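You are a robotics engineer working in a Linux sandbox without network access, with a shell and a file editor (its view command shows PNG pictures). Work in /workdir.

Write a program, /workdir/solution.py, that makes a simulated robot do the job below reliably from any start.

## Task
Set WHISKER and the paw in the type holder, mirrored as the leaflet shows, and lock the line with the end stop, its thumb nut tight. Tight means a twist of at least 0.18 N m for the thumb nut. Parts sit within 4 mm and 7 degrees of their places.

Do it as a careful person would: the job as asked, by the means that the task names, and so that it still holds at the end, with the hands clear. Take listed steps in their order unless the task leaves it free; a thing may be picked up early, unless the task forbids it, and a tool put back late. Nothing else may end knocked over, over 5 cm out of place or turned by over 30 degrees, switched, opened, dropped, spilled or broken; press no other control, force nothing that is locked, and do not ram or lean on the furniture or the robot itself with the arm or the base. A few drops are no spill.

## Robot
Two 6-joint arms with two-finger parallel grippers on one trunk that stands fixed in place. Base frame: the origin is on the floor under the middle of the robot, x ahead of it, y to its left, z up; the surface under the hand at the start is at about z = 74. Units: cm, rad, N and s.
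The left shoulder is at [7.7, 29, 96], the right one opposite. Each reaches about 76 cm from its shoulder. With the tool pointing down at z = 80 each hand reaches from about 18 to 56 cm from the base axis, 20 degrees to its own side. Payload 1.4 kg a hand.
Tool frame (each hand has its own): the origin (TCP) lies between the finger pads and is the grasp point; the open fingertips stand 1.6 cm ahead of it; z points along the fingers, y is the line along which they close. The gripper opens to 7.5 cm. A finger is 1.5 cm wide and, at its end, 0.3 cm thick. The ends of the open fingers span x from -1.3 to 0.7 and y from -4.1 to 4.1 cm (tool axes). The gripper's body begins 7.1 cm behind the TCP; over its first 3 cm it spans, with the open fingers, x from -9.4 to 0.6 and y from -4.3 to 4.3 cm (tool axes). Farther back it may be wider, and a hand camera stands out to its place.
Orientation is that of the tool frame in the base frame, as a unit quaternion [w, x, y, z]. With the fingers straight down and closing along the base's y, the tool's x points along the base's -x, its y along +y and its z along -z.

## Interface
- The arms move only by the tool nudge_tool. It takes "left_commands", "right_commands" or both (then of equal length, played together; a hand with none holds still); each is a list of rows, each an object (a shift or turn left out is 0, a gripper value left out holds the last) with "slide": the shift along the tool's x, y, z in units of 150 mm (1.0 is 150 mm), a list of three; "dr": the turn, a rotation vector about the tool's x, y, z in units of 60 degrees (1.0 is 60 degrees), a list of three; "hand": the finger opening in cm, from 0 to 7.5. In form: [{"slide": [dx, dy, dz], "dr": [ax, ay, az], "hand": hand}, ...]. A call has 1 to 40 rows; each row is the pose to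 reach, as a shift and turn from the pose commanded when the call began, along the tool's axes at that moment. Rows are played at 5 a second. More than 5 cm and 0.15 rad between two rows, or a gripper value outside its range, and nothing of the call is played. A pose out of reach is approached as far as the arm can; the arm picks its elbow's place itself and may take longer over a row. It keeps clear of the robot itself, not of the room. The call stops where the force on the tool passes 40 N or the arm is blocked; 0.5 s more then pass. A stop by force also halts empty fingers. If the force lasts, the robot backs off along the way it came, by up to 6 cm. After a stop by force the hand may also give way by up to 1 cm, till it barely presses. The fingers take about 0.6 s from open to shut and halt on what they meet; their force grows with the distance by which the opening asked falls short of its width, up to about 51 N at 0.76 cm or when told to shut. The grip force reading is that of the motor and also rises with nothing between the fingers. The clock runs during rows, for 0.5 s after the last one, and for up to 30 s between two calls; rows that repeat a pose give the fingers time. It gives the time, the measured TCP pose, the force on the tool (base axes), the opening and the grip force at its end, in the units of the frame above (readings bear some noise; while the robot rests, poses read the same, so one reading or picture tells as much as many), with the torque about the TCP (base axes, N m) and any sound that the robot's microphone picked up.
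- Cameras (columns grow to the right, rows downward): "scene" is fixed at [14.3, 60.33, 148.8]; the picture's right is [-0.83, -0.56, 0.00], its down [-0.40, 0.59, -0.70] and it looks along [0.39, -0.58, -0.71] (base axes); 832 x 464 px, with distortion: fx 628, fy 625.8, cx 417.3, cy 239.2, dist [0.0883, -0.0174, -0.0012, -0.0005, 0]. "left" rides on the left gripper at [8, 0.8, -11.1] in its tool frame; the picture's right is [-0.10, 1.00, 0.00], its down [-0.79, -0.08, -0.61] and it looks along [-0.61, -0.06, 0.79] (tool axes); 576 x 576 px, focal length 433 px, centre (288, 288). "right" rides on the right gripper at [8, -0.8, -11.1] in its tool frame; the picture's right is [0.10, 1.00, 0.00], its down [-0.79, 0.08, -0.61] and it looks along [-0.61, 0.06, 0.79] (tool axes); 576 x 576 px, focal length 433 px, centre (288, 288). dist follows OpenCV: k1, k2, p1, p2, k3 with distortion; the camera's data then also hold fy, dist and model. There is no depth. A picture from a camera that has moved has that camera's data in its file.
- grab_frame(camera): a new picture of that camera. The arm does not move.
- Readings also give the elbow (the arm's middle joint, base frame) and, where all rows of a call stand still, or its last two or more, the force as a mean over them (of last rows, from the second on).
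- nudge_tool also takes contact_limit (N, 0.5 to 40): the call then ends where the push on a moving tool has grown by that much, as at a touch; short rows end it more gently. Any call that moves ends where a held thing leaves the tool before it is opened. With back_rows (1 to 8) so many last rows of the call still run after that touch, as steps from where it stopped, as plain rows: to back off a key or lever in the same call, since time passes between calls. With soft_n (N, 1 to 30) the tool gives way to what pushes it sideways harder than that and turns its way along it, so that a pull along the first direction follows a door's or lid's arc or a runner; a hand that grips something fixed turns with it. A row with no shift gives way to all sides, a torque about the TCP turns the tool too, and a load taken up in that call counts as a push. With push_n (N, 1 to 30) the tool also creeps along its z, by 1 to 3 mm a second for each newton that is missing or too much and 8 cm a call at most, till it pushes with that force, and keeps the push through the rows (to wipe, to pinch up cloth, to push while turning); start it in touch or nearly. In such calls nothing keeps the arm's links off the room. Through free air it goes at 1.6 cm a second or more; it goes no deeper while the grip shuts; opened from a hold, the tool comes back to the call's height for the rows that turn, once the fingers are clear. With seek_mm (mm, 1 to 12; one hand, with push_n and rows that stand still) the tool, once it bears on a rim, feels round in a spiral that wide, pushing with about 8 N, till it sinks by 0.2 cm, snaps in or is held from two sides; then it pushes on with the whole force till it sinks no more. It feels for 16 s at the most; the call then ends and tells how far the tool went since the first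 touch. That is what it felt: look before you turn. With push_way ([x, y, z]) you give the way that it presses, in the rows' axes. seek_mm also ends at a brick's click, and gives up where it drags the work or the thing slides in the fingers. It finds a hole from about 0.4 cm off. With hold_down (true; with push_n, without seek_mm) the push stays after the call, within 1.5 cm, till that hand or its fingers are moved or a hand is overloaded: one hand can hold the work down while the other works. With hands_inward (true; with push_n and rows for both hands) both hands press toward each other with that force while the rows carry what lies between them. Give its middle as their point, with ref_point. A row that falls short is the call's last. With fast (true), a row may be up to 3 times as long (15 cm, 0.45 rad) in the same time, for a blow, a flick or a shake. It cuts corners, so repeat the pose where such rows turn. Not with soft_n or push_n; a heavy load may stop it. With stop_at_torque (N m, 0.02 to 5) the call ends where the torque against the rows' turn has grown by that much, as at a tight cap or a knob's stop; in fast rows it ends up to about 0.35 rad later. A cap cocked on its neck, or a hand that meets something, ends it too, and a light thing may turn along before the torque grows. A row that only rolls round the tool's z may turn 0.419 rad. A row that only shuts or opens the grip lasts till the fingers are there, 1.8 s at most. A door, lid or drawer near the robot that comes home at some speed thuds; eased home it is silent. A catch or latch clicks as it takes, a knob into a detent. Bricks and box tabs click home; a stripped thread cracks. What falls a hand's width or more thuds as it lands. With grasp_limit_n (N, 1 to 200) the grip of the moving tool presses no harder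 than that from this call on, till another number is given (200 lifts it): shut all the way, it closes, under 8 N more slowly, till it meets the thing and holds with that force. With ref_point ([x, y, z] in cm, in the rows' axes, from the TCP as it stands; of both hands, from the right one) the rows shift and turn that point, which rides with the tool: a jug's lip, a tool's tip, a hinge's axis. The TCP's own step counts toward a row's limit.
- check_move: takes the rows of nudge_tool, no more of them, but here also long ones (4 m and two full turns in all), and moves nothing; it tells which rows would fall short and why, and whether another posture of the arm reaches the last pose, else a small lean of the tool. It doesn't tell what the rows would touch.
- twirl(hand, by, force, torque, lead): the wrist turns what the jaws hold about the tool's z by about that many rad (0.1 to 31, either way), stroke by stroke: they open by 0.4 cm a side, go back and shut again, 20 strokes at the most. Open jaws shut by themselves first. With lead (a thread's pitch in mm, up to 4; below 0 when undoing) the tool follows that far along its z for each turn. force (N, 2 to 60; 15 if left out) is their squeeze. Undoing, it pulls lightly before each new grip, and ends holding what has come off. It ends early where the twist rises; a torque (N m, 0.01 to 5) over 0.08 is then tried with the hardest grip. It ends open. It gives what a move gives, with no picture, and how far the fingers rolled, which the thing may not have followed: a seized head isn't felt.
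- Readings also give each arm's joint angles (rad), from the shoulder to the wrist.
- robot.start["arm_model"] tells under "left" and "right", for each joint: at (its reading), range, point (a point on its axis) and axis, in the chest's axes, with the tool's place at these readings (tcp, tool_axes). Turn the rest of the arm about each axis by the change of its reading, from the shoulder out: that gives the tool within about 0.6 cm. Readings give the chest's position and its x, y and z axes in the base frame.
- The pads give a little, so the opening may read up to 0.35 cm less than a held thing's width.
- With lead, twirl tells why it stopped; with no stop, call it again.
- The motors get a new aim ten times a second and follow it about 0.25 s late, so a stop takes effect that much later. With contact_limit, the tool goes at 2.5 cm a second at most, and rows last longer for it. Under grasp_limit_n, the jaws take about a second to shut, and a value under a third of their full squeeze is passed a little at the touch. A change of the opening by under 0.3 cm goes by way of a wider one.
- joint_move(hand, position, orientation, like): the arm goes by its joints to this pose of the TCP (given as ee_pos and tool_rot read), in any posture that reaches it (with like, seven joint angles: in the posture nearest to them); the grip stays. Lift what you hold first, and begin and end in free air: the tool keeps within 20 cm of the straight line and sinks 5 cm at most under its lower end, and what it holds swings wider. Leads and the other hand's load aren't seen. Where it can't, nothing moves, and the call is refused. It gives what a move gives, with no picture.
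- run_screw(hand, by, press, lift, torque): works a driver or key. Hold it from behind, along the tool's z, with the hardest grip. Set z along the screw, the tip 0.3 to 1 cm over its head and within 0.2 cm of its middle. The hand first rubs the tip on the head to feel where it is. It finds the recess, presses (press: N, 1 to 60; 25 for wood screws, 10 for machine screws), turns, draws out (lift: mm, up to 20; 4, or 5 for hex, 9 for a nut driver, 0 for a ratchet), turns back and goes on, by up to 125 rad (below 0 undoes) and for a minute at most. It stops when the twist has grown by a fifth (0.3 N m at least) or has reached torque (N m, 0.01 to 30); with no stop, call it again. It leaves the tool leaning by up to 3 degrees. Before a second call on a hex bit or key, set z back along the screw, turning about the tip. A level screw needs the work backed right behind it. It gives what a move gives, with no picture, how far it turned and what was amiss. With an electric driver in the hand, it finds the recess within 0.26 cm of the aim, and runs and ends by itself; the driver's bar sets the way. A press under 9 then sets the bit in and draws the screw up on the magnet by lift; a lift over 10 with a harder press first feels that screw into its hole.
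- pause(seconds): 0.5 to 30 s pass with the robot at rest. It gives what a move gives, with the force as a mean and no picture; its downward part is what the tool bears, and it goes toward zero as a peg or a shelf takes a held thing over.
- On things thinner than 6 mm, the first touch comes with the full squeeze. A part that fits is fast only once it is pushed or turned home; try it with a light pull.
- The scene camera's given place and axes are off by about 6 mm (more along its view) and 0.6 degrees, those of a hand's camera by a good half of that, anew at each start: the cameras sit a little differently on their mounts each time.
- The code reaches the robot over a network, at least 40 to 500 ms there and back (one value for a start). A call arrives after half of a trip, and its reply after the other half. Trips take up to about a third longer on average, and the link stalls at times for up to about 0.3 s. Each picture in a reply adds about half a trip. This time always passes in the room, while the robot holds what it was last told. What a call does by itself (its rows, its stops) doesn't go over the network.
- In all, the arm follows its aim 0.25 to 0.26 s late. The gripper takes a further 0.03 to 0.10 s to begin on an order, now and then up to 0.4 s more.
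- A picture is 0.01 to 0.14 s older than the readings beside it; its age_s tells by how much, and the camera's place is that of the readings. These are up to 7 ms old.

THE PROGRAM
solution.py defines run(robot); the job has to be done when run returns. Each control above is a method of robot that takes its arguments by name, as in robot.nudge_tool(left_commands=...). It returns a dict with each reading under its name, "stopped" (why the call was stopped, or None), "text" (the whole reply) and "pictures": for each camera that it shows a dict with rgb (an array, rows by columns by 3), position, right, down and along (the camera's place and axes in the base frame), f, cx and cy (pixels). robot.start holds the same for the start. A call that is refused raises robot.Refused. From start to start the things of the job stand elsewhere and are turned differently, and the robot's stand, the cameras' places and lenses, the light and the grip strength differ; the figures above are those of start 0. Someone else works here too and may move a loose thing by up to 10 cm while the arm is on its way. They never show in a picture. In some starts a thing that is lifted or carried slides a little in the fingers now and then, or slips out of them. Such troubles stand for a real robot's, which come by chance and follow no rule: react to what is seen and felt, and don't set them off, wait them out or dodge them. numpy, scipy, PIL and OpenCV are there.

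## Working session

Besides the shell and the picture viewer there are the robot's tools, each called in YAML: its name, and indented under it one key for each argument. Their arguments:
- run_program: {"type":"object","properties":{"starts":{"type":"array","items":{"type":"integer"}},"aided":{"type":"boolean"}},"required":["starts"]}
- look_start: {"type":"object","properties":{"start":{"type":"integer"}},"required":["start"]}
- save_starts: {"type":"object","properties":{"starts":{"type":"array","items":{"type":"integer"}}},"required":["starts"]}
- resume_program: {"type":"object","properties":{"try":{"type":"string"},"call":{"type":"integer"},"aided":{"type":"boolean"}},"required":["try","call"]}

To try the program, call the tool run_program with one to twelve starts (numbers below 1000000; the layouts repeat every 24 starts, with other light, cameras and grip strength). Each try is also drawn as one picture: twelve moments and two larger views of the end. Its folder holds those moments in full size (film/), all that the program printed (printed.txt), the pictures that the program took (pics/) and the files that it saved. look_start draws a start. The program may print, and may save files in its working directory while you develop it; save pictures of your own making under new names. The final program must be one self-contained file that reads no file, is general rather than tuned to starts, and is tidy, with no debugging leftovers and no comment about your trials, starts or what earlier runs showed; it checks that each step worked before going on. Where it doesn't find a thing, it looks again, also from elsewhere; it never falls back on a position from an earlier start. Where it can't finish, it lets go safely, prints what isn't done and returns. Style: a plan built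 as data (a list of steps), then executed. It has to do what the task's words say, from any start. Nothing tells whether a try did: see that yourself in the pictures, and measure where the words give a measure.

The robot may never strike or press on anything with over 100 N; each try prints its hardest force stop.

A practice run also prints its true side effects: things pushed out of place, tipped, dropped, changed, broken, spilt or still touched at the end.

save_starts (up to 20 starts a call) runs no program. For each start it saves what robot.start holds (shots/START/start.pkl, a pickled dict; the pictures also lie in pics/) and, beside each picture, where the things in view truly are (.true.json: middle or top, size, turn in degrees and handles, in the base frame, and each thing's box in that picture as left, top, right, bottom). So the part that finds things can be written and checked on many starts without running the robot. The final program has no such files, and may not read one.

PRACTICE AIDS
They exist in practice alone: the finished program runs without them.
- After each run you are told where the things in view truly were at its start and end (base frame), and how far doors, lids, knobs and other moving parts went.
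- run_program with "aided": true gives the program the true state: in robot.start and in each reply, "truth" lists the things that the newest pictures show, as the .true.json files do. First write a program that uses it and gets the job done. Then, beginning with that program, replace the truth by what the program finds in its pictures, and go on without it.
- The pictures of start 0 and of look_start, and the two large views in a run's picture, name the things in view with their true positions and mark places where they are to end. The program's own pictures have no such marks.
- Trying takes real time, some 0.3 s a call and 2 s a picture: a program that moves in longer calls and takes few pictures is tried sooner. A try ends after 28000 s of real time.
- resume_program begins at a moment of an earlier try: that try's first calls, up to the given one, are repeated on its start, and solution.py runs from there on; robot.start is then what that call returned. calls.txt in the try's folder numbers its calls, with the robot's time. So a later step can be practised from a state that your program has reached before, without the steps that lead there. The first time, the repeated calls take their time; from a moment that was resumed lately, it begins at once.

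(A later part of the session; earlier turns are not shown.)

run_program:
  starts: [18,22]
  aided: true

```text
start 18: the program ran to its end; ended at 1566 s after 864 calls; force stops 0; side effects: none; picture: runs/030_start18/film.png
truly, at the start (base frame, cm): type holder middle [60.1, 15.5, 76.0], turned 69.0 degrees; brass w type middle [50.2, 10.4, 75.1], turned -14.0 degrees; brass h type middle [48.9, 24.0, 75.1], turned 22.0 degrees; brass i type middle [41.9, 26.3, 75.1], turned 76.0 degrees; brass s type middle [55.5, 31.3, 75.1], turned -5.0 degrees; brass k type middle [64.7, 33.3, 75.1], turned -163.0 degrees; brass e type middle [50.2, 15.7, 75.1], turned -169.0 degrees; brass r type middle [73.2, 25.2, 75.1], turned 128.0 degrees; brass paw type middle [54.7, 0.1, 75.1], turned -84.0 degrees; end stop middle [48.5, 29.5, 74.7], turned 104.0 degrees; thumb nut middle [48.9, 39.6, 74.8], turned 72.0 degrees; order box right front ear middle [48.0, -32.7, 74.1], turned to -0.0 degrees (shut 90.0, open 0.0); order box right side middle [48.0, -43.9, 74.1], turned to 0.0 degrees (shut 90.0, open 0.0); order box right back ear middle [48.0, -55.0, 74.1], turned to 0.0 degrees (shut 90.0, open 0.0); collar middle [45.3, -17.8, 74.8], turned 110.0 degrees; black leather ring middle [47.3, 50.5, 74.6], turned -90.0 degrees
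truly, at the end (base frame, cm): type holder middle [52.8, 18.9, 76.0], turned 3.0 degrees; brass w type middle [60.0, 19.3, 76.3], turned 3.0 degrees; brass h type middle [58.0, 19.2, 76.3], turned -177.0 degrees; brass i type middle [56.6, 19.1, 76.3], turned -177.0 degrees; brass s type middle [55.4, 19.0, 76.3], turned 3.0 degrees; brass k type middle [53.9, 18.9, 76.3], turned 3.0 degrees; brass e type middle [52.4, 18.8, 76.3], turned 3.0 degrees; brass r type middle [51.0, 18.8, 76.3], turned 3.0 degrees; brass paw type middle [49.1, 18.7, 76.3], turned 3.0 degrees; end stop middle [43.9, 10.4, 74.7], turned 71.0 degrees; thumb nut middle [48.9, 39.6, 74.8], turned 72.0 degrees; black leather ring middle [47.3, 50.5, 74.6], turned -90.0 degrees; order box right side middle [48.0, -43.9, 74.1], turned to 0.0 degrees (shut 90.0, open 0.0); order box right front ear middle [48.0, -32.7, 74.1], turned to -0.0 degrees (shut 90.0, open 0.0); order box right back ear middle [48.0, -55.0, 74.1], turned to 0.0 degrees (shut 90.0, open 0.0); beige leather ring middle [48.8, 57.0, 74.6], turned -90.0 degrees
truly, parts that move: order box right front ear turns from 90 (shut) to 0 (open) degrees: -0 at the start, -0 to -0 on the way, -0 at the end; order box right side turns from 90 (shut) to 0 (open) degrees: 0 at the start, 0 to 0 on the way, 0 at the end; order box right back ear turns from 90 (shut) to 0 (open) degrees: 0 at the start, 0 to 0 on the way, 0 at the end; order box inner wall turns from 90 (shut) to 0 (open) degrees: -0 at the start, -0 to -0 on the way, -0 at the end; order box left front ear turns from 90 (shut) to 0 (open) degrees: -0 at the start, -0 to -0 on the way, -0 at the end
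r 0.70 [-0.02 -0.06 -0.  ] sd 0.03 | at [ 0.09 -0.07  2.89] [-0.4 -0.4  0. ] | err [-0.41 -0.    0.09]
   hold 0.88 0.58 [-0.06  0.02  0.07] 0.4 | holder 0.71 [0.04 0.11 0.01] sd 0.03 | at [ 0.03 -0.08  2.9 ] [-0.5 -0.6 -0.1] | err [-0.46 -0.01  0.1 ]
   hold 0.85 0.59 [-0.01 -0.01  0.01] 0.2 | holder 0.72 [-0.01  0.03  0.  ] sd 0.03 | at [0.01 0.01 2.92] [-0.7 -0.7  0. ] | err [-0.38  0.08  0.12]
   hold 0.90 0.58 [ 0.   -0.01 -0.01] 0.2 | holder 0.64 [-0.06 -0.04  0.04] sd 0.02 | at [0.08 0.01 3.41] [0.1 0.  0. ] | err [-0.43 -0.02  0.11]
   hold 0.86 0.58 [ 0.   -0.01  0.  ] 0.2 | holder 0.69 [ 0.04 -0.05 -0.  ] sd 0.03 | at [ 0.08 -0.02  2.87] [-0.  -0.2  0.1] | err [-0.42  0.05  0.07]
   hold 0.88 0.58 [-0.02  0.01  0.02] 0.2 | holder 0.70 [ 0.01  0.   -0.01] sd 0.03 | at [ 0.09 -0.06  2.88] [-0.2 -0.3  0.1] | err [-0.41  0.01  0.08]
   hold 0.91 0.58 [-0.03  0.02  0.03] 0.2 | holder 0.68 [-0.01  0.04 -0.03] sd 0.03 | at [ 0.09 -0.05  2.91] [-0.3 -0.5 -0. ] | err [-0.41  0.02  0.11]
   hold 0.81 0.58 [-0.02  0.01  0.03] 0.2 | holder 0.69 [ 0.01 -0.08  0.01] sd 0.03 | at [0.03 0.02 2.93] [-0.7 -0.8  0.3] | err [-0.47  0.09  0.13]
   hold 0.84 0.58 [-0.02  0.01  0.03] 0.2 | holder 0.71 [0.01 0.02 0.02] sd 0.03 | at [-0.01  0.02  2.92] [-0.4 -0.9  0. ] | err [-0.41  0.08  0.12]
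   hold 0.90 0.59 [ 0.   -0.   -0.01] 0.1 | holder 0.69 [-0.06  0.03  0.02] sd 0.02 | at [ 0.16 -0.12  3.35] [-0.  -0.1  0.1] | err [-0.43  0.05  0.15]
   hold 0.90 0.58 [-0.03  0.01  0.04] 0.2 | holder 0.70 [ 0.03  0.04 -0.01] sd 0.03 | at [ 0.02 -0.11  2.91] [ 0.1 -0.1 -0. ] | err [-0.37  0.05  0.11]
   hold 0.87 0.58 [-0.03  0.01  0.03] 0.2 | holder 0.71 [ 0.03  0.02 -0.05] sd 0.03 | at [ 0.01 -0.03  2.92] [-0.5 -0.4  0.1] | err [-0.39  0.03  0.12]
   hold 0.87 0.58 [-0.03  0.01  0.04] 0.2 | holder 0.69 [-0.02 -0.02 -0.01] sd 0.03 | at [ 0.05 -0.03  2.94] [-0.5 -0.3 -0. ] | err [-0.45  0.04  0.14]
   hold 0.89 0.59 [ 0.02 -0.02 -0.02] 0.2 | holder 0.68 [-0.   -0.06 -0.01] sd 0.03 | at [0.06 0.04 2.95] [-0.6 -0.3  0.2] | err [-0.44  0.01  0.15]
   hold 0.89 0.59 [ 0.02 -0.01 -0.03] 0.2 | holder 0.68 [0.01 0.03 0.03] sd 0.03 | at [ 0.03 -0.01  2.93] [-0.3 -0.7 -0.1] | err [-0.47  0.06  0.13]
set the end stop over the stud: the end stop doesn't go in
SETBACK
  put 0.6 [ 0.25 -0.06  0.38]
  near end stop 0.96 1.00 [ 0.04  0.11 -0.04] 0.2 z 74.38
not done: set the end stop over the stud
not done: put the thumb nut on the stud
not done: tighten the thumb nut
not done: check the line

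start 22: the program ran to its end; ended at 1193 s after 557 calls; force stops 0; side effects: none; picture: runs/030_start22/film.png
truly, at the start (base frame, cm): type holder middle [57.2, 3.3, 76.0], turned -88.0 degrees; brass w type middle [43.9, 20.2, 75.1], turned 130.0 degrees; brass h type middle [54.3, -15.7, 75.1], turned -43.0 degrees; brass i type middle [49.2, -10.4, 75.1], turned 108.0 degrees; brass s type middle [64.6, 1.1, 75.1], turned -127.0 degrees; brass k type middle [59.0, 19.1, 75.1], turned -164.0 degrees; brass e type middle [45.5, 14.0, 75.1], turned -2.0 degrees; brass r type middle [46.6, 0.3, 75.1], turned -126.0 degrees; brass paw type middle [45.2, -4.3, 75.1], turned -43.0 degrees; end stop middle [69.5, 5.8, 74.7], turned -59.0 degrees; thumb nut middle [50.0, 24.3, 74.8], turned 142.0 degrees; order box right front ear middle [43.0, -42.7, 74.1], turned to -0.0 degrees (shut 90.0, open 0.0); black leather ring middle [49.8, 34.0, 74.6], turned -90.0 degrees; black leather ring middle [42.3, 40.5, 74.6], turned -90.0 degrees; order box right side middle [43.0, -53.9, 74.1], turned to 0.0 degrees (shut 90.0, open 0.0); collar middle [40.3, -27.8, 74.8], turned 110.0 degrees
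truly, at the end (base frame, cm): type holder middle [43.5, 14.4, 76.0], turned -66.0 degrees; brass w type middle [46.4, 7.9, 76.3], turned -66.0 degrees; brass h type middle [45.7, 9.6, 76.3], turned -66.0 degrees; brass i type middle [44.8, 11.5, 75.7], turned -68.0 degrees; brass s type middle [44.1, 13.2, 76.3], turned -65.0 degrees; brass k type middle [59.0, 19.1, 75.1], turned -164.0 degrees; brass e type middle [41.3, 7.2, 75.1], turned -109.0 degrees; brass r type middle [46.6, 0.3, 75.1], turned -126.0 degrees; brass paw type middle [45.2, -4.3, 75.1], turned -43.0 degrees; end stop middle [69.5, 5.8, 74.7], turned -59.0 degrees; thumb nut middle [50.0, 24.3, 74.8], turned 142.0 degrees; black leather ring middle [42.3, 40.5, 74.6], turned -90.0 degrees; order box right front ear middle [43.0, -42.7, 74.1], turned to -0.0 degrees (shut 90.0, open 0.0); collar middle [40.3, -27.8, 74.8], turned 110.0 degrees; beige leather ring middle [43.8, 47.0, 74.6], turned -90.0 degrees; order box right side middle [43.0, -53.9, 74.1], turned to 0.0 degrees (shut 90.0, open 0.0)
truly, parts that move: order box right front ear turns from 90 (shut) to 0 (open) degrees: -0 at the start, -0 to -0 on the way, -0 at the end; order box right side turns from 90 (shut) to 0 (open) degrees: 0 at the start, 0 to 0 on the way, 0 at the end; order box wall top turns from 90 (shut) to 0 (open) degrees: -0 at the start, -0 to -0 on the way, -0 at the end; order box front wall turns from 90 (shut) to 0 (open) degrees: -0 at the start, -0 to -0 on the way, -0 at the end; order box inner wall turns from 90 (shut) to 0 (open) degrees: -0 at the start, -0 to -0 on the way, -0 at the end
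  0.04] sd 0.06 | at [-0.88  0.16  0.94] [-0.1 -0.4  0.2] | err [-1.78 -0.04 -0.21]
   hold 0.86 0.63 [0.01 0.   0.  ] 0.2 | holder 0.53 [ 0.06 -0.07 -0.04] sd 0.06 | at [-1.22  0.03  0.95] [ 1.1 -1.3 -0.3] | err [-1.72 -0.02 -0.2 ]
   hold 0.87 0.63 [ 0.01  0.   -0.  ] 0.2 | holder 0.55 [ 0.09 -0.07 -0.02] sd 0.06 | at [-1.27  0.03  0.95] [ 0.8 -0.9  0. ] | err [-1.76 -0.02 -0.2 ]
   hold 0.86 0.63 [ 0.03 -0.01 -0.03] 0.1 | holder 0.52 [ 0.05 -0.05  0.01] sd 0.06 | at [-1.16 -0.06  0.94] [ 0.8 -0.7  0.3] | err [-1.75 -0.07 -0.21]
set the S type: the S doesn't go in
SETBACK
@489 set the S type t=1050
  put 0.6 [ 0.   -0.05 -0.16]
  near S 0.86 1.00 [-0.16 -0.08 -0.01] -0.8 z 73.84
@501 fetch S t=1074
route S 1.9 n 0 left tilt 15 skew 0 q 0 [48.29 19.61] True
  near S 0.90 1.00 [-0.11  0.03 -0.01] 1.0 z 73.83
  near S 0.93 1.00 [ 0.12 -0.01  0.08] 0.3 z 73.91
  down [-0.36  0.12  0.04] q2 1.69
  down [-0.04 -0.07  0.14] q2 1.67
   hold 0.87 0.66 [ 0.18 -0.05 -0.17] 0.6
   hold 0.84 0.66 [ 0.09 -0.02 -0.14] 1.8 | holder 0.62 [0. 0. 0.] sd 0.06 | at [0.04 0.34 3.42] [-0.6  3.5  3.6] | err [ 0.31  0.05 -0.23]
   hold 0.90 0.66 [-0.   -0.01  0.  ] 0.3 | holder 0.68 [-0.1   0.15 -0.14] sd 0.09 | at [-1.34 -0.48  3.05] [ 0.2 -0.1 -0.4] | err [ 0.24 -0.04 -0.1 ]
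   hold 0.78 0.66 [-0.06 -0.   -0.02] 2.0 | holder 0.63 [ 0.04 -0.02  0.02] sd 0.07 | at [-1.44  0.02  2.98] [ 0.2  0.6 -0.1] | err [ 0.26 -0.02 -0.07]
   hold 0.88 0.66 [ 0.02 -0.   -0.01] 0.4 | holder 0.64 [ 0.07 -0.04 -0.01] sd 0.06 | at [-1.18 -0.05  1.67] [0.3 0.2 0.1] | err [ 0.2  -0.06 -0.08]
   hold 0.85 0.66 [ 0.01 -0.   -0.03] 0.7 | holder 0.57 [ 0.15 -0.06 -0.03] sd 0.06 | at [-1.23 -0.01  0.53] [-0.1  0.3 -0.2] | err [ 0.16 -0.02 -0.12]
   hold 0.88 0.53 [ 0.04 -0.02 -0.07] 1.2 | holder 0.58 [ 0.04 -0.11  0.01] sd 0.06 | at [-1.   -0.05 -0.05] [-0.9  3.6  0.7] | err [ 0.16 -0.07 -0.1 ]
  SET S 0.30 0.65 [-0.53 -0.04  0.1 ] [-0.88  0.32 -0.1 ] | err [ 0.72 -0.1   0.15]
set the S type: the S doesn't stand in its place
SETBACK
@528 set the S type t=1128
@534 fetch S t=1136
set the S type: no arm can bring the S to its place
SETBACK
@538 set the S type t=1143
@544 fetch S t=1175
set the S type: no arm can bring the S to its place
SETBACK
not done: set the S type
not done: set the K type
not done: set the E type
not done: set the R type
not done: set the paw type
not done: set the end stop over the stud
not done: put the thumb nut on the stud
not done: tighten the thumb nut
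not done: check the line
```

```bash
cd /workdir && ls && wc -l src/*.py && ls runs | tail -8 && cat src/a_base.py src/b_things.py
```

```text
exp
pics
runs
shots
solution.py
src
start0
tools
view
  153 src/a_base.py
   77 src/b_things.py
  189 src/c_view.py
  263 src/d_arm.py
  165 src/e_find.py
  218 src/f_bench.py
  197 src/g_plan.py
  203 src/h_hold.py
   38 src/i_tow.py
   93 src/j_nut.py
  156 src/k_job.py
   64 src/z_dev.py
 1816 total
024_start21
025_start21
026_start21
027_start21
028_start21
029_start21
030_start18
030_start22
"""Set a line of brass type in the type holder and lock it with the end stop and the thumb nut.

Units: cm, rad, N and s. Poses are 4 x 4 matrices. The frame of a thing lies in the middle of its
underside; in the holder and in a type, x points to the closed end and y to the top of the letters.
"""
import copy
import itertools
from dataclasses import dataclass
from functools import cached_property

import cv2
import numpy as np
from scipy import ndimage
from scipy.spatial import ConvexHull
from scipy.spatial.transform import Rotation

TABLE = 74.0
DEG = np.pi / 180
HANDS = ("left", "right")


# ---------------------------------------------------------------------------------- geometry

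def turn(x=0.0, y=0.0, z=0.0):
    """The pose that is turned by this rotation vector."""
    pose = np.eye(4)
    pose[:3, :3] = cv2.Rodrigues(np.array([x, y, z], float))[0]
    return pose


def shift(x=0.0, y=0.0, z=0.0):
    pose = np.eye(4)
    pose[:3, 3] = x, y, z
    return pose


def inverse(pose):
    out = np.eye(4)
    out[:3, :3] = pose[:3, :3].T
    out[:3, 3] = -pose[:3, :3].T @ pose[:3, 3]
    return out


def carry(pose, points):
    return np.asarray(points, float) @ pose[:3, :3].T + pose[:3, 3]


def from_vector(v):
    return shift(*v[:3]) @ turn(*v[3:])


def to_vector(pose):
    return np.r_[pose[:3, 3], Rotation.from_matrix(pose[:3, :3]).as_rotvec()]


def flat(x, y, yaw, z=TABLE):
    return shift(x, y, z) @ turn(z=yaw)


def pointing(heading, tilt):
    """The fingers point down, tilted toward the heading; the hand's camera looks toward it, too."""
    return turn(z=heading) @ turn(y=np.pi - tilt)


def yaw_of(pose):
    return np.arctan2(pose[1, 0] - pose[0, 1], pose[0, 0] + pose[1, 1])


def lean_of(pose):
    return np.arccos(np.clip(pose[2, 2], -1, 1))


def levelled(pose, z=TABLE):
    return flat(pose[0, 3], pose[1, 3], yaw_of(pose), z)


def apart(a, b):
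    """The level distance between two poses."""
    return np.hypot(*(a[:2, 3] - b[:2, 3]))


def wrap(angle):
    return (angle + np.pi) % (2 * np.pi) - np.pi


def box(xs, ys, zs):
    return np.array(list(itertools.product(xs, ys, zs)), float)


def ring(radius, z, x=0.0, sides=16):
    a = np.linspace(0, 2 * np.pi, sides + 1)
    return np.c_[x + radius * np.cos(a), radius * np.sin(a), np.full(sides + 1, z)]


class Shape:
    """A union of convex solids and drawn lines, held as points along its edges."""

    def __init__(self, solids, lines=(), spacing=0.12):
        self.planes, self.corners = [], np.vstack([*solids, *lines])
        edges = []
        for points in solids:
            hull = ConvexHull(points)
            self.planes.append(np.unique(hull.equations.round(6), axis=0))
            normals = hull.equations[:, :3]
            for i, (face, others) in enumerate(zip(hull.simplices, hull.neighbors)):
                for k, j in enumerate(others):
                    if j > i and normals[i] @ normals[j] < 0.9999:
                        edges.append((*points[np.delete(face, k)], normals[i], normals[j]))
        up = np.array([0.0, 0.0, 1.0])
        for line in lines:
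            edges += [(a, b, up, -up) for a, b in zip(line, line[1:])]
        samples = []
        for a, b, n1, n2 in edges:
            length = np.linalg.norm(b - a)
            count = max(1, round(length / spacing))
            samples += [(a + (b - a) * (k + 0.5) / count, (b - a) / length, n1, n2) for k in range(count)]
        self.points, self.tangents, self.n1, self.n2 = map(np.array, zip(*samples))
        self.sharp = np.sum(self.n1 * self.n2, 1) < 0.82
        self.middle = (self.corners.min(0) + self.corners.max(0)) / 2

    def joined(self, other, pose):
        """This shape with another one that has this pose in it. The middle stays."""
        both, axes = copy.copy(self), pose[:3, :3].T
        both.planes = self.planes + [planes @ inverse(pose) for planes in other.planes]
        both.points = np.vstack([self.points, carry(pose, other.points[::2])])
        both.sharp = np.r_[self.sharp, other.sharp[::2]]
        for name in ("tangents", "n1", "n2"):
            setattr(both, name, np.vstack([getattr(self, name), getattr(other, name)[::2] @ axes]))
        return both

    def distance(self, points):
        """About how far the nearest of these points is from the shape (all in its own frame)."""
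        return min((points @ planes[:, :3].T + planes[:, 3]).max(1).min() for planes in self.planes)

    def hides(self, points, eye):
        """Which of the points this shape hides from the eye (all in its own frame)."""
        hidden = np.zeros(len(points), bool)
        for planes in self.planes:
            start = points @ planes[:, :3].T + planes[:, 3] + 0.015
            rate = (eye - points) @ planes[:, :3].T
            t = -start / np.where(np.abs(rate) < 1e-9, 1e-9, rate)
            enter = np.where(rate < 0, t, 0).max(1)
            leave = np.where(rate >= 0, t, 1).min(1)
            hidden |= np.maximum(enter, 0) < leave
        return hidden

    def seen_from(self, eye):
        """The indices of the edge points that show as an edge from there."""
        front1 = np.sum(self.n1 * (eye - self.points), 1) > 0
        front2 = np.sum(self.n2 * (eye - self.points), 1) > 0
        index = np.flatnonzero(np.where(self.sharp, front1 | front2, front1 ^ front2))
        return index[~self.hides(self.points[index], eye)]



# ---------------------------------------------------------------------------------- the things

PLATE, RAIL_TOP, CLOSED_END, STUD_X, STUD_TOP = 1.2, 2.2, 8.29, -7.61, 4.0
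DEPTH, FACE, RELIEF = 1.8, 2.1, 2.3
RAIL = np.array([(x, y, z) for x in (-9.7, 9.7)
                 for y, z in ((0.95, PLATE), (1.72, PLATE), (1.72, RAIL_TOP), (1.1, RAIL_TOP), (0.95, 2.0))])
HOLDER = Shape([np.vstack([box((-9.7, 9.7), (-3.4, 3.4), (0, 1.11)), box((-9.61, 9.61), (-3.31, 3.31), (PLATE,))]),
                RAIL, RAIL * [1, -1, 1], box((CLOSED_END, 9.7), (-0.95, 0.95), (PLATE, 2.16)),
                np.vstack([ring(r, z, STUD_X, 12) for r, z in ((0.3, PLATE), (0.3, 3.93), (0.23, STUD_TOP))])],
               spacing=0.25)

# Each type's width and the strokes of its mirrored face; a stroke of one point carries its radius.
H = 0.595
FACES = {
    "W": (2.2, [[(-0.83, H), (-0.42, -H), (0, 0.34), (0.42, -H), (0.83, H)]]),
    "H": (1.7, [[(-0.58, H), (-0.58, -H)], [(0.58, H), (0.58, -H)], [(-0.58, 0), (0.58, 0)]]),
    "I": (1.1, [[(-0.27, H), (0.27, H)], [(-0.27, -H), (0.27, -H)], [(0, H), (0, -H)]]),
    "S": (1.4, [[(-0.43, 0.39), (-0.23, H), (0.23, H), (0.43, 0.39), (0.43, 0.21), (0.23, 0.03),
                 (-0.23, -0.03), (-0.43, -0.21), (-0.43, -0.39), (-0.23, -H), (0.23, -H), (0.43, -0.39)]]),
    "K": (1.6, [[(0.53, H), (0.53, -H)], [(0.53, -0.15), (-0.49, H)], [(0.16, 0.11), (-0.53, -H)]]),
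    "E": (1.3, [[(-0.38, H), (0.38, H), (0.38, -H), (-0.38, -H)], [(0.38, 0), (-0.23, 0)]]),
    "R": (1.5, [[(0.48, -H), (0.48, H), (-0.21, H), (-0.43, 0.43), (-0.43, 0.17), (-0.21, 0), (0.48, 0)],
                [(0, 0), (-0.48, -H)]]),
    "paw": (2.0, [(0, -0.32, 0.46), (0.255, 0.56, 0.23), (-0.255, 0.56, 0.23), (0.675, 0.17, 0.23),
                  (-0.675, 0.17, 0.23)]),
}


@dataclass(eq=False)
class Part:
    """A loose part. size is that of its body, place its pose in the holder, and alike the number of
    turns about z in which it looks the same (0: any). pose is where it was last seen."""
    name: str
    size: np.ndarray
    shape: Shape
    place: np.ndarray
    alike: int = 1
    glyph: np.ndarray = None
    pose: np.ndarray = None
    lost: np.ndarray = None

    def lose(self, pose):
        """It is no longer where it was thought to be."""
        self.pose, self.lost = None, np.r_[pose[:2, 3], TABLE]


def glyph_picture(strokes):
    """The face's relief on a grid of 0.01 cm whose middle is at 200, 200."""
    picture = np.zeros((401, 401), np.uint8)
    for stroke in strokes:
        if isinstance(stroke, tuple):
            x, y, radius = (round(100 * v) for v in stroke)
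            cv2.circle(picture, (200 + x, 200 + y), radius, 1, -1)
        else:
            cv2.polylines(picture, [np.rint(200 + 100 * np.array(stroke)).astype(np.int32)], False, 1, 28)
    return picture


def make_parts():
    parts, end = {}, CLOSED_END
    for name, (width, strokes) in FACES.items():
        glyph = glyph_picture(strokes)
        lines = []
        for contour in cv2.findContours(glyph, cv2.RETR_LIST, cv2.CHAIN_APPROX_NONE)[0]:
            line = (cv2.approxPolyDP(contour, 1.5, True)[:, 0] - 200) / 100
            lines.append(np.c_[np.vstack([line, line[0]]), np.full(len(line) + 1, RELIEF)])
        shape = Shape([box((-width / 2, width / 2), (-DEPTH / 2, DEPTH / 2), (0, FACE))], lines)
        parts[name] = Part(name, np.array([width, DEPTH, FACE]), shape, shift(end - width / 2, 0, PLATE),
                           2 if name in "HIS" else 1, cv2.GaussianBlur(np.float32(glyph), (0, 0), 6))
        end -= width
    stop = Shape([box((-2.1, 2.1), (-DEPTH / 2, DEPTH / 2), (0, 1.4))], [ring(0.42, 1.4, -0.8)])
    parts["end stop"] = Part("end stop", np.array([4.2, DEPTH, 1.4]), stop, shift(STUD_X + 0.8, 0, PLATE))
    nut = Shape([np.vstack([ring(1.312, 0.4, sides=32), ring(1.312, 1.6, sides=32)])], [ring(0.32, 1.6)])
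    parts["thumb nut"] = Part("thumb nut", np.array([2.6, 2.6, 1.6]), nut, shift(STUD_X, 0, PLATE + 1.4), 0)
    return parts
```

```bash
cd /workdir && cat src/c_view.py src/d_arm.py
```

```text
# ---------------------------------------------------------------------------------- pictures

@dataclass
class Fit:
    """Where a thing was found, the share of its edges that is in view and of those that the picture bears
    out, and the covariance of what the picture alone tells (shift and turn about the shape's middle)."""
    pose: np.ndarray
    support: float = 0.0
    shown: float = 0.0
    cov: np.ndarray = None

    def follow(self, new, shape, drift):
        """Weigh this against a newer fit, the thing having drifted by about so much in between."""
        middle = shift(*shape.middle)
        change = to_vector(inverse(self.pose @ middle) @ new.pose @ middle)
        prior = self.cov + np.diag(drift) ** 2
        weight = np.linalg.inv(prior + new.cov)
        if change @ weight @ change > 25:
            return new
        gain = prior @ weight
        pose = self.pose @ middle @ from_vector(gain @ change) @ inverse(middle)
        return Fit(pose, new.support, new.shown, prior - gain @ prior)


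class View:
    """An undistorted picture, the pose of its camera and the mask of what the own hand hides."""

    def __init__(self, picture, pose=None):
        rgb = picture["rgb"]
        self.matrix = np.array([[picture["f"], 0, picture["cx"] - 0.5],
                                [0, picture.get("fy", picture["f"]), picture["cy"] - 0.5], [0, 0, 1]])
        if picture.get("dist") is not None:
            rgb = cv2.undistort(rgb, self.matrix, np.asarray(picture["dist"], float))
        self.rgb = rgb.astype(np.float32)
        self.tone = cv2.GaussianBlur(np.log(self.rgb + 20), (0, 0), 0.6)
        self.pose = self.given_pose(picture) if pose is None else pose
        self.free = np.ones(rgb.shape[:2], np.uint8)

    @staticmethod
    def given_pose(picture):
        pose = shift(*picture["position"])
        u, _, v = np.linalg.svd(np.c_[picture["right"], picture["down"], picture["along"]])
        pose[:3, :3] = u @ v
        return pose

    def pixels(self, points):
        p = carry(inverse(self.pose), points) @ self.matrix.T
        return p[..., :2] / np.maximum(p[..., 2:], 1e-3)

    def cover(self, points, margin=3):
        """Mask the convex solid with these corners."""
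        outline = [cv2.convexHull(np.round(self.pixels(points)).astype(np.int32))]
        cv2.fillPoly(self.free, outline, 0)
        cv2.polylines(self.free, outline, True, 0, 2 * margin)

    @staticmethod
    def sample(image, pixels, mode=cv2.INTER_LINEAR):
        pixels = pixels.astype(np.float32)
        out = cv2.remap(image, pixels.reshape(len(pixels), -1, 2), None, mode)
        return out.reshape(pixels.shape[:-1] + image.shape[2:])

    def shows(self, pixels):
        return self.sample(self.free, pixels, cv2.INTER_NEAREST) > 0

    def plan(self, pose, xs, ys):
        """The colours on a grid in the x-y plane of the pose, and where they are valid."""
        x, y = np.meshgrid(xs, ys)
        pixels = self.pixels(carry(pose, np.dstack([x, y, np.zeros_like(x)])))
        return self.sample(self.rgb, pixels), self.shows(pixels)

    def edges(self, shape, pose, index):
        """Where these edge points are in the picture, and which way their edges run there."""
        points = carry(pose, shape.points[index])
        pixels = self.pixels(points)
        along = self.pixels(points + 0.01 * shape.tangents[index] @ pose[:3, :3].T) - pixels
        return pixels, along / (np.linalg.norm(along, axis=1, keepdims=True) + 1e-9)

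    @cached_property
    def edge_maps(self):
        """For eight directions: how clearly an edge runs that way near each pixel."""
        gx, gy = (cv2.Sobel(self.tone, -1, *d, scale=1 / 8) for d in ((1, 0), (0, 1)))
        contrast = np.array([np.linalg.norm(gy * np.cos(a) - gx * np.sin(a), axis=2)
                             for a in np.arange(8, dtype=np.float32) * np.pi / 8])
        strength = (contrast - np.roll(contrast, 4, axis=0)) / (contrast + 0.08) * self.free
        return np.pad(ndimage.gaussian_filter(strength, (0, 1.2, 1.2))[:, 1:-1, 1:-1], ((0, 0), (1, 1), (1, 1)))

    def scan(self, shape, poses, slides):
        """Shift the shape in each of these poses by each of the slides; gives the pose with the most edges."""
        best = (-np.inf, None)
        for pose in poses:
            index = shape.seen_from(carry(inverse(pose), self.pose[:3, 3]))[::2]
            along = self.edges(shape, pose, index)[1]
            at = np.rint(self.pixels(carry(pose, shape.points[index]) + slides[:, None])).astype(int)
            at = np.clip(at, 0, np.array(self.free.shape[::-1]) - 1)
            ways = np.rint(np.arctan2(along[:, 1], along[:, 0]) * 8 / np.pi).astype(int) % 8
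            scores = self.edge_maps[ways, at[..., 1], at[..., 0]].mean(1)
            if scores.max() > best[0]:
                best = scores.max(), shift(*slides[scores.argmax()]) @ pose
        return best[1]

    def edge_profiles(self, shape, pose, reach, others):
        """For the visible edge points: the picture's contrast at half pixels across each edge, and how
        far the point goes across it with a small shift and turn of the shape about its middle."""
        index = shape.seen_from(carry(inverse(pose), self.pose[:3, 3]))
        possible = len(index)
        points = carry(pose, shape.points[index])
        clear = self.shows(self.pixels(points)) if possible else np.zeros(0, bool)
        for other, place in others:
            back = inverse(place)
            clear &= ~other.hides(carry(back, points), carry(back, self.pose[:3, 3]))
        index, points = index[clear], points[clear]
        if len(index) < 12:
            return None
        pixels, along = self.edges(shape, pose, index)
        across = along[:, ::-1] * [1, -1]
        slope = np.stack([np.sum((self.pixels(points + 0.01 * axis) - pixels) * across, 1) * 100
                          for axis in pose[:3, :3].T], 1)
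        jacobian = np.c_[slope, np.cross(shape.points[index] - shape.middle, slope)]
        steps = np.arange(-2 * reach - 1, 2 * reach + 2) / 2
        line = pixels[:, None] + steps[:, None] * across[:, None]
        tone = sum(self.sample(self.tone, line + k * along[:, None]) for k in (-1.0, 0.0, 1.0)) / 3
        contrast = np.linalg.norm(tone[:, 2:] - tone[:, :-2], axis=2)
        valid = self.shows(line)
        contrast[~(valid[:, 2:] & valid[:, :-2])] = 0
        return contrast, jacobian, len(index) / possible

    def fit(self, shape, pose, spread, others=(), reach=8):
        """Lay the shape's edges on those of the picture. spread: how unsure the first guess is, as
        shifts along and turns about the shape's axes."""
        spread = np.asarray(spread, float)
        start = pose

        def moved(vector):
            return start @ shift(*shape.middle) @ from_vector(vector) @ shift(*-shape.middle)

        vector = np.zeros(6)
        if reach > 2:
            found = self.edge_profiles(shape, pose, reach, others)
            if found is None:
                return Fit(pose)
            vector = self.search(*found[:2], spread, reach)
        for _ in range(3):
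            found = self.edge_profiles(shape, moved(vector), 3, others)
            if found is None:
                return Fit(pose)
            contrast, jacobian, shown = found
            peaks, weights = self.peaks(contrast)
            change, rows = np.zeros(6), np.arange(len(peaks))
            for scale in (1.2, 0.9, 0.7, 0.6):
                misses = peaks - (jacobian @ change)[:, None]
                likely = weights / (1 + (misses / scale) ** 2) ** 2
                best = likely.argmax(1)
                weighted = jacobian.T * likely[rows, best]
                change = np.linalg.solve(weighted @ jacobian + np.diag(spread ** -2),
                                         weighted @ peaks[rows, best] - vector / spread ** 2)
            vector = vector + change
        hits = (np.abs(misses[rows, best]) < 0.9) * weights[rows, best]
        cov = np.linalg.inv(weighted @ jacobian / 6 + np.diag([0.1] * 3 + [10.0] * 3))
        return Fit(moved(vector), float(hits.mean()), shown, cov)

    @staticmethod
    def search(contrast, jacobian, spread, reach):
        """A narrowing random search for the small move that puts the most contrast under the edges."""
        rng = np.random.default_rng(0)
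        keep = rng.permutation(len(contrast))[:400]
        contrast, jacobian = contrast[keep], jacobian[keep]
        strength = contrast / (contrast + 0.08)
        strength -= ndimage.gaussian_filter1d(strength, 8, axis=1, mode="nearest")
        rows = np.arange(len(keep))
        mean, cov = np.zeros(6), np.diag(spread ** 2)
        for blur in (3.0, 2.5, 2.0, 1.5, 1.0, 0.7):
            table = np.pad(ndimage.gaussian_filter1d(strength, blur, axis=1), ((0, 0), (1, 1)))
            tries = rng.multivariate_normal(mean, cov, 1500)
            columns = np.clip(np.rint(2 * (tries @ jacobian.T + reach)).astype(int) + 1, 0, table.shape[1] - 1)
            score = table[rows, columns].mean(1) - 0.001 * np.sum((tries / spread) ** 2, 1)
            best = tries[np.argsort(-score)[:40]]
            mean, cov = best[:10].mean(0), 1.3 * np.cov(best.T) + np.diag((0.02 * spread) ** 2)
        return mean

    @staticmethod
    def peaks(contrast):
        """The offsets in pixels and the weights of the contrast's maxima; elsewhere the weight is 0."""
        a, b, c = contrast[:, :-2], contrast[:, 1:-1], contrast[:, 2:]
        top = (b > a) & (b >= c) & (a > 0) & (c > 0)
        fine = np.where(top, 0.5 * (a - c) / np.minimum(a - 2 * b + c, -1e-9), 0)
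        offsets = (np.arange(b.shape[1]) - (b.shape[1] - 1) / 2 + fine) / 2
        return offsets, top * b ** 2 / (b ** 2 + 0.04 ** 2)



# ---------------------------------------------------------------------------------- the arms

SHOULDER = np.array([6.0, 30.0, 96.0])
LINKS = np.array([26.4, 25.225, 7.4])
SHOULDER_OFFSET, ELBOW_BEND = 2.0, -1.811
WRIST_TO_TCP = np.array([4.4, 0.0, 16.63])
LOWEST = np.array([-2.58, -1.535, 0.45, -1.535, 0.035, -2.059])
HIGHEST = np.array([3.01, 2.059, 3.054, 1.535, 3.106, 2.059])
DROOP = np.array([0.0, -0.005, -0.003, 0.0, 0.0, 0.0])
STIFFNESS = np.array([80.0, 80.0, 80.0, 10.0, 10.0, 7.3])
MIRROR = np.diag([1.0, -1.0, 1.0, 1.0])
OPEN, TIP = 7.5, 1.55

# One finger in the tool's axes, with its pad at y = 0: the outline that the camera sees, and its bulk.
FINGER_LINE = np.array([(-3.83, 0, -3.0), (-1.49, 0, 0.54), (-0.48, 0, TIP), (0.6, 0, TIP), (0.6, 0.26, TIP),
                        (0.62, 0.73, -1.17), (0.65, 1.88, -4.0)])
FINGER_BULK = [np.vstack([FINGER_LINE[1:6], (-0.48, 0.26, TIP), (-2.62, 0, -1.17), (-2.62, 0.73, -1.17)]),
               np.vstack([box((-2.62, 0.62), (0, 0.73), (-1.17,)), box((-5.8, 0.7), (0, 2.8), (-6.0,))])]
FINGER_POINTS = Shape(FINGER_BULK, spacing=0.4).points
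BODY_POINTS = np.vstack([Shape([box((-9.4, 0.6), (-4.5, 4.5), (-12, -7))], spacing=2).points,
                         *[ring(np.sqrt(2.4 ** 2 - z ** 2), z - 12, 8.7, 8) for z in (-2.3, -1.3, 0, 1.3, 2.3)]])


def both_fingers(points, opening):
    return [(points + [0, opening / 2, 0]) * [1, side, 1] for side in (1, -1)]


def link_angles(q):
    return np.cumsum(q[1:4]) + [-np.pi / 2, ELBOW_BEND, -np.pi / 2]


def tremble(q):
    """How far the commands have to swing from row to row to just keep each joint from sticking."""
    return np.array([0.017, 0.009 + 0.001 * LINKS @ np.cos(link_angles(q)), -0.028, 0.025, 0.028, 0.027])


def forward(hand, q):
    """The tool's pose at these six joint angles."""
    a = link_angles(q)
    wrist = shift(SHOULDER_OFFSET + LINKS @ np.cos(a), 0, -LINKS @ np.sin(a))
    pose = (shift(*SHOULDER) @ turn(z=-q[0]) @ wrist @ turn(y=a[2] - np.pi / 2) @ turn(x=q[4] - np.pi / 2)
            @ pointing(q[5], 0) @ shift(*WRIST_TO_TCP))
    return pose if hand == "left" else MIRROR @ pose @ MIRROR


def backward(hand, pose):
    """The joint angles for this pose of the tool, or None if it is too far."""
    if hand == "right":
        pose = MIRROR @ pose @ MIRROR
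    wrist = carry(pose, -WRIST_TO_TCP) - SHOULDER
    q0 = -np.arctan2(wrist[1], wrist[0])
    r = (turn(z=q0) @ pose)[:3, :3] * [-1, 1, -1]
    pitch, roll, spin = np.arctan2(r[0, 2], r[2, 2]), -np.arcsin(r[1, 2]), np.arctan2(r[1, 0], r[1, 1])
    u = np.hypot(*wrist[:2]) - SHOULDER_OFFSET + LINKS[2] * np.sin(pitch)
    v = -wrist[2] - LINKS[2] * np.cos(pitch)
    cosine = (u * u + v * v - LINKS[0] ** 2 - LINKS[1] ** 2) / (2 * LINKS[0] * LINKS[1])
    if abs(cosine) > 1:
        return None
    bend = np.arccos(cosine)
    q1 = np.arctan2(v, u) - np.arctan2(LINKS[1] * np.sin(bend), LINKS[0] + LINKS[1] * cosine) + np.pi / 2
    q2 = bend - ELBOW_BEND - np.pi / 2
    return np.array([q0, q1, q2, pitch + np.pi - q1 - q2, roll + np.pi / 2, spin])


def read_pose(reading, hand):
    w, x, y, z = reading[hand + "_tool_rot"]
    return shift(*reading[hand + "_ee_pos"]) @ turn(*Rotation.from_quat([x, y, z, w]).as_rotvec())


class Setback(Exception):
    """A step didn't work as meant; it may be tried again."""


class Calibration:
    """A Kalman filter over how each arm is off its readings (joint offsets, sag and the seat of the
    tool) and where the holder lies, which serves as the landmark."""
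    ARM_DOUBT = np.r_[np.array([1, 2.5, 2, 2, 1.5, 2]) * DEG, np.full(3, DEG), np.full(3, 0.2), np.full(3, 0.5 * DEG)]

    def __init__(self):
        self.state = np.zeros(33)
        self.cov = np.diag(np.r_[self.ARM_DOUBT, self.ARM_DOUBT, 10, 10, 1] ** 2)
        for hand in HANDS:
            q = backward("left", shift(40, 18, 84) @ pointing(0, 0))
            self.update(lambda state: (self.tool(hand, q, state) - forward(hand, q))[:3, 3], 0.6 ** 2 * np.eye(3))

    def tool(self, hand, q, state=None):
        """Where the tool truly is at these readings."""
        flaws = (self.state if state is None else state)[15 * HANDS.index(hand):][:15]
        load = np.cumsum((np.cos(link_angles(q)) * [0.8, 0.55, 0.12])[::-1])[::-1]
        return forward(hand, q + flaws[:6] + np.r_[0, load * flaws[6:9], 0, 0]) @ from_vector(flaws[9:])

    @property
    def holder(self):
        return flat(*self.state[30:])

    def loosen_holder(self, cm, rad, pose=None):
        self.cov[30:, 30:] += np.diag([cm, cm, rad]) ** 2
        if pose is not None:
            self.state[30:] = *pose[:2, 3], yaw_of(pose)

    def update(self, residual, noise):
        """Move the state so that this function of it comes near zero, unless that is too unlikely."""
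        state = self.state
        for _ in range(2):
            now = residual(state)
            slope = np.array([residual(state + 1e-4 * step) - now for step in np.eye(len(state))]).T / 1e-4
            surprise = now + slope @ (self.state - state)
            weight = np.linalg.inv(slope @ self.cov @ slope.T + noise)
            gain = self.cov @ slope.T @ weight
            state = self.state - gain @ surprise
        if surprise @ weight @ surprise > 28:
            return False
        self.state, self.cov = state, self.cov - gain @ slope @ self.cov
        return True

    def see_holder(self, view, fit):
        """Learn from a sight of the holder. If it doesn't agree with the last, the holder was moved."""
        seen = inverse(view.pose) @ fit.pose @ shift(*HOLDER.middle)

        def residual(state):
            middle = flat(*state[30:]) @ shift(*HOLDER.middle)
            return to_vector(inverse(middle) @ self.tool(view.arm.hand, view.joints, state) @ view.arm.eye @ seen)

        far = 0.009 * np.linalg.norm(seen[:3, 3])
        noise = fit.cov + np.diag([far] * 3 + [0.5 * DEG] * 3) ** 2
        if self.update(residual, noise):
            return True
        before = self.state.copy(), self.cov.copy()
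        self.loosen_holder(10, 1, fit.pose)
        if self.update(residual, noise):
            return True
        self.state, self.cov = before
        return False


class Arm:
    """One arm with its hand and camera. Poses are true ones, as far as the calibration knows."""

    def __init__(self, robot, hand, calibration):
        self.robot, self.hand, self.calibration = robot, hand, calibration
        self.side = 1 if hand == "left" else -1
        self.shoulder = SHOULDER * [1, self.side, 1]
        self.take(robot.start)
        self.aim = self.joints
        self.droop = DROOP
        self.mount = inverse(read_pose(robot.start, hand)) @ View.given_pose(robot.start["pictures"][hand])
        self.eye = self.mount

    def take(self, reading):
        self.reading = reading
        self.joints = backward(self.hand, read_pose(reading, self.hand))
        self.opening = reading[self.hand + "_grip_width"]

    @property
    def pose(self):
        return self.calibration.tool(self.hand, self.joints)

    def bearing(self, point):
        return np.arctan2(*(point - self.shoulder)[1::-1])

    def solve(self, pose, margin=0.08):
        """The readings at which the tool has this pose, or None if the arm can't take it."""
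        nominal = pose
        for _ in range(3):
            q = backward(self.hand, nominal)
            if q is None:
                return None
            nominal = nominal @ inverse(self.calibration.tool(self.hand, q)) @ pose
        return q if np.all((q > LOWEST + margin) & (q < HIGHEST - margin)) else None

    def play(self, path, opening=None, fast=False, **options):
        """Command these joint angles one after the other. False if the arm was stopped."""
        rows = []
        for q in path:
            last = rows[-1] if rows else self.aim
            step = to_vector(inverse(forward(self.hand, last)) @ forward(self.hand, q))
            count = int(max(np.linalg.norm(step[:3]) / 4.5, np.linalg.norm(step[3:]) / 0.135) / (1 + 2 * fast)) + 1
            rows += list(np.linspace(last, q, count + 1)[1:])
        for first in range(0, len(rows), 40):
            back, commands = inverse(forward(self.hand, self.aim)), []
            for q in rows[first:first + 40]:
                step = to_vector(back @ forward(self.hand, q))
                commands.append({"slide": list(step[:3] / 15), "dr": list(step[3:] / (60 * DEG))})
                if opening is not None:
                    commands[-1]["hand"] = float(np.clip(opening, 0, OPEN))
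            self.take(self.robot.nudge_tool(**{self.hand + "_commands": commands}, fast=fast, **options))
            self.aim = q
            if self.reading["stopped"] or "out of reach" in self.reading["text"]:
                self.aim = self.joints
                return False
        return True

    def line(self, q):
        """Steps at an easy pace from the last command to these readings."""
        reach = np.linalg.norm((forward(self.hand, q) - forward(self.hand, self.aim))[:3, 3])
        count = int(max(reach / 2.5, np.abs(q - self.aim).max() / 0.1)) + 1
        return np.linspace(self.aim, q + self.droop, count + 1)[1:]

    def move(self, pose, opening=None):
        """A short plain move. Friction leaves the tool up to a centimetre behind."""
        return self.play(self.line(self.reach(pose)), opening)

    def ease(self, pose, opening=None, pace=0.4, free=True):
        """A short exact move. pace: cm a row. In free air the arm's droop is learnt, too."""
        q = self.reach(pose)
        count = int(np.linalg.norm((pose - self.pose)[:3, 3]) / pace) + 1
        self.glide(np.linspace(self.aim - self.droop, q, count + 1)[1:], opening, 1.6 if free else 1.35)
        if free:
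            self.droop = np.clip(self.droop + 0.3 * (q - self.joints), DROOP - 0.01, DROOP + 0.01)

    def glide(self, path, opening=None, vigour=1.35):
        """Follow these readings with trembling commands: the joints don't stick, and the arm gives way
        like a spring of about 3 N a cm."""
        strength = vigour * np.r_[np.ones(len(path) + 5), 0.8, 0.55, 0]
        path = np.vstack([path, np.tile(path[-1], (8, 1))])
        swing = strength * (-1) ** np.arange(len(path))[::-1]
        if not self.play([q + self.droop + k * tremble(q) for q, k in zip(path, swing)], opening, fast=True):
            raise Setback(f"the {self.hand} arm was stopped")

    def pressing(self, q, force):
        """The command under which the tool, held at these readings, presses down with this force."""
        levers = [(forward(self.hand, q + 1e-4 * step) - forward(self.hand, q))[2, 3] / 1e-2 for step in np.eye(6)]
        return q - force * np.array(levers) / STIFFNESS

    def relax(self):
        """Stop pressing and twisting."""
        self.play([self.joints + self.droop] * 2)

    def reach(self, pose):
        q = self.solve(pose, 0.02)
        if q is None:
            raise Setback(f"the {self.hand} arm can't reach a pose")
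        return q

    def grip(self, opening, force=200):
        return self.play([self.aim], opening, grasp_limit_n=force)

    def look(self):
        picture = self.robot.grab_frame(camera=self.hand)["pictures"][self.hand]
        view = View(picture)
        view.arm, view.joints = self, backward(self.hand, view.pose @ inverse(self.mount))
        view.pose = self.eye
        for bulk in FINGER_BULK:
            for finger in both_fingers(bulk, self.opening):
                view.cover(finger, 14 if self.eye is self.mount else 3)
        view.cover(box((-9.4, 0.7), (-8, 8), (-9, -6.1)), 8)
        self.aim_view(view)
        return view

    def aim_view(self, view):
        view.pose = self.calibration.tool(self.hand, view.joints) @ self.eye

    def find_fingers(self, views):
        """Learn how the camera sits from where the open fingers show in its pictures."""
        fingers, offsets = Shape([], both_fingers(FINGER_LINE, self.opening)), []
        for view in views:
            bare = copy.copy(view)
            bare.pose, bare.free = self.mount, np.ones_like(view.free)
            fit = bare.fit(fingers, np.eye(4), [0.3, 0.3, 0.3, 1e-4, 1e-4, 1e-4], reach=26)
            offsets.append(bare.fit(fingers, fit.pose, [0.1, 0.1, 0.2, 1e-4, 1e-4, 1e-4], reach=4).pose[:3, 3])
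        self.eye = shift(*-np.median(offsets, axis=0)) @ self.mount
```

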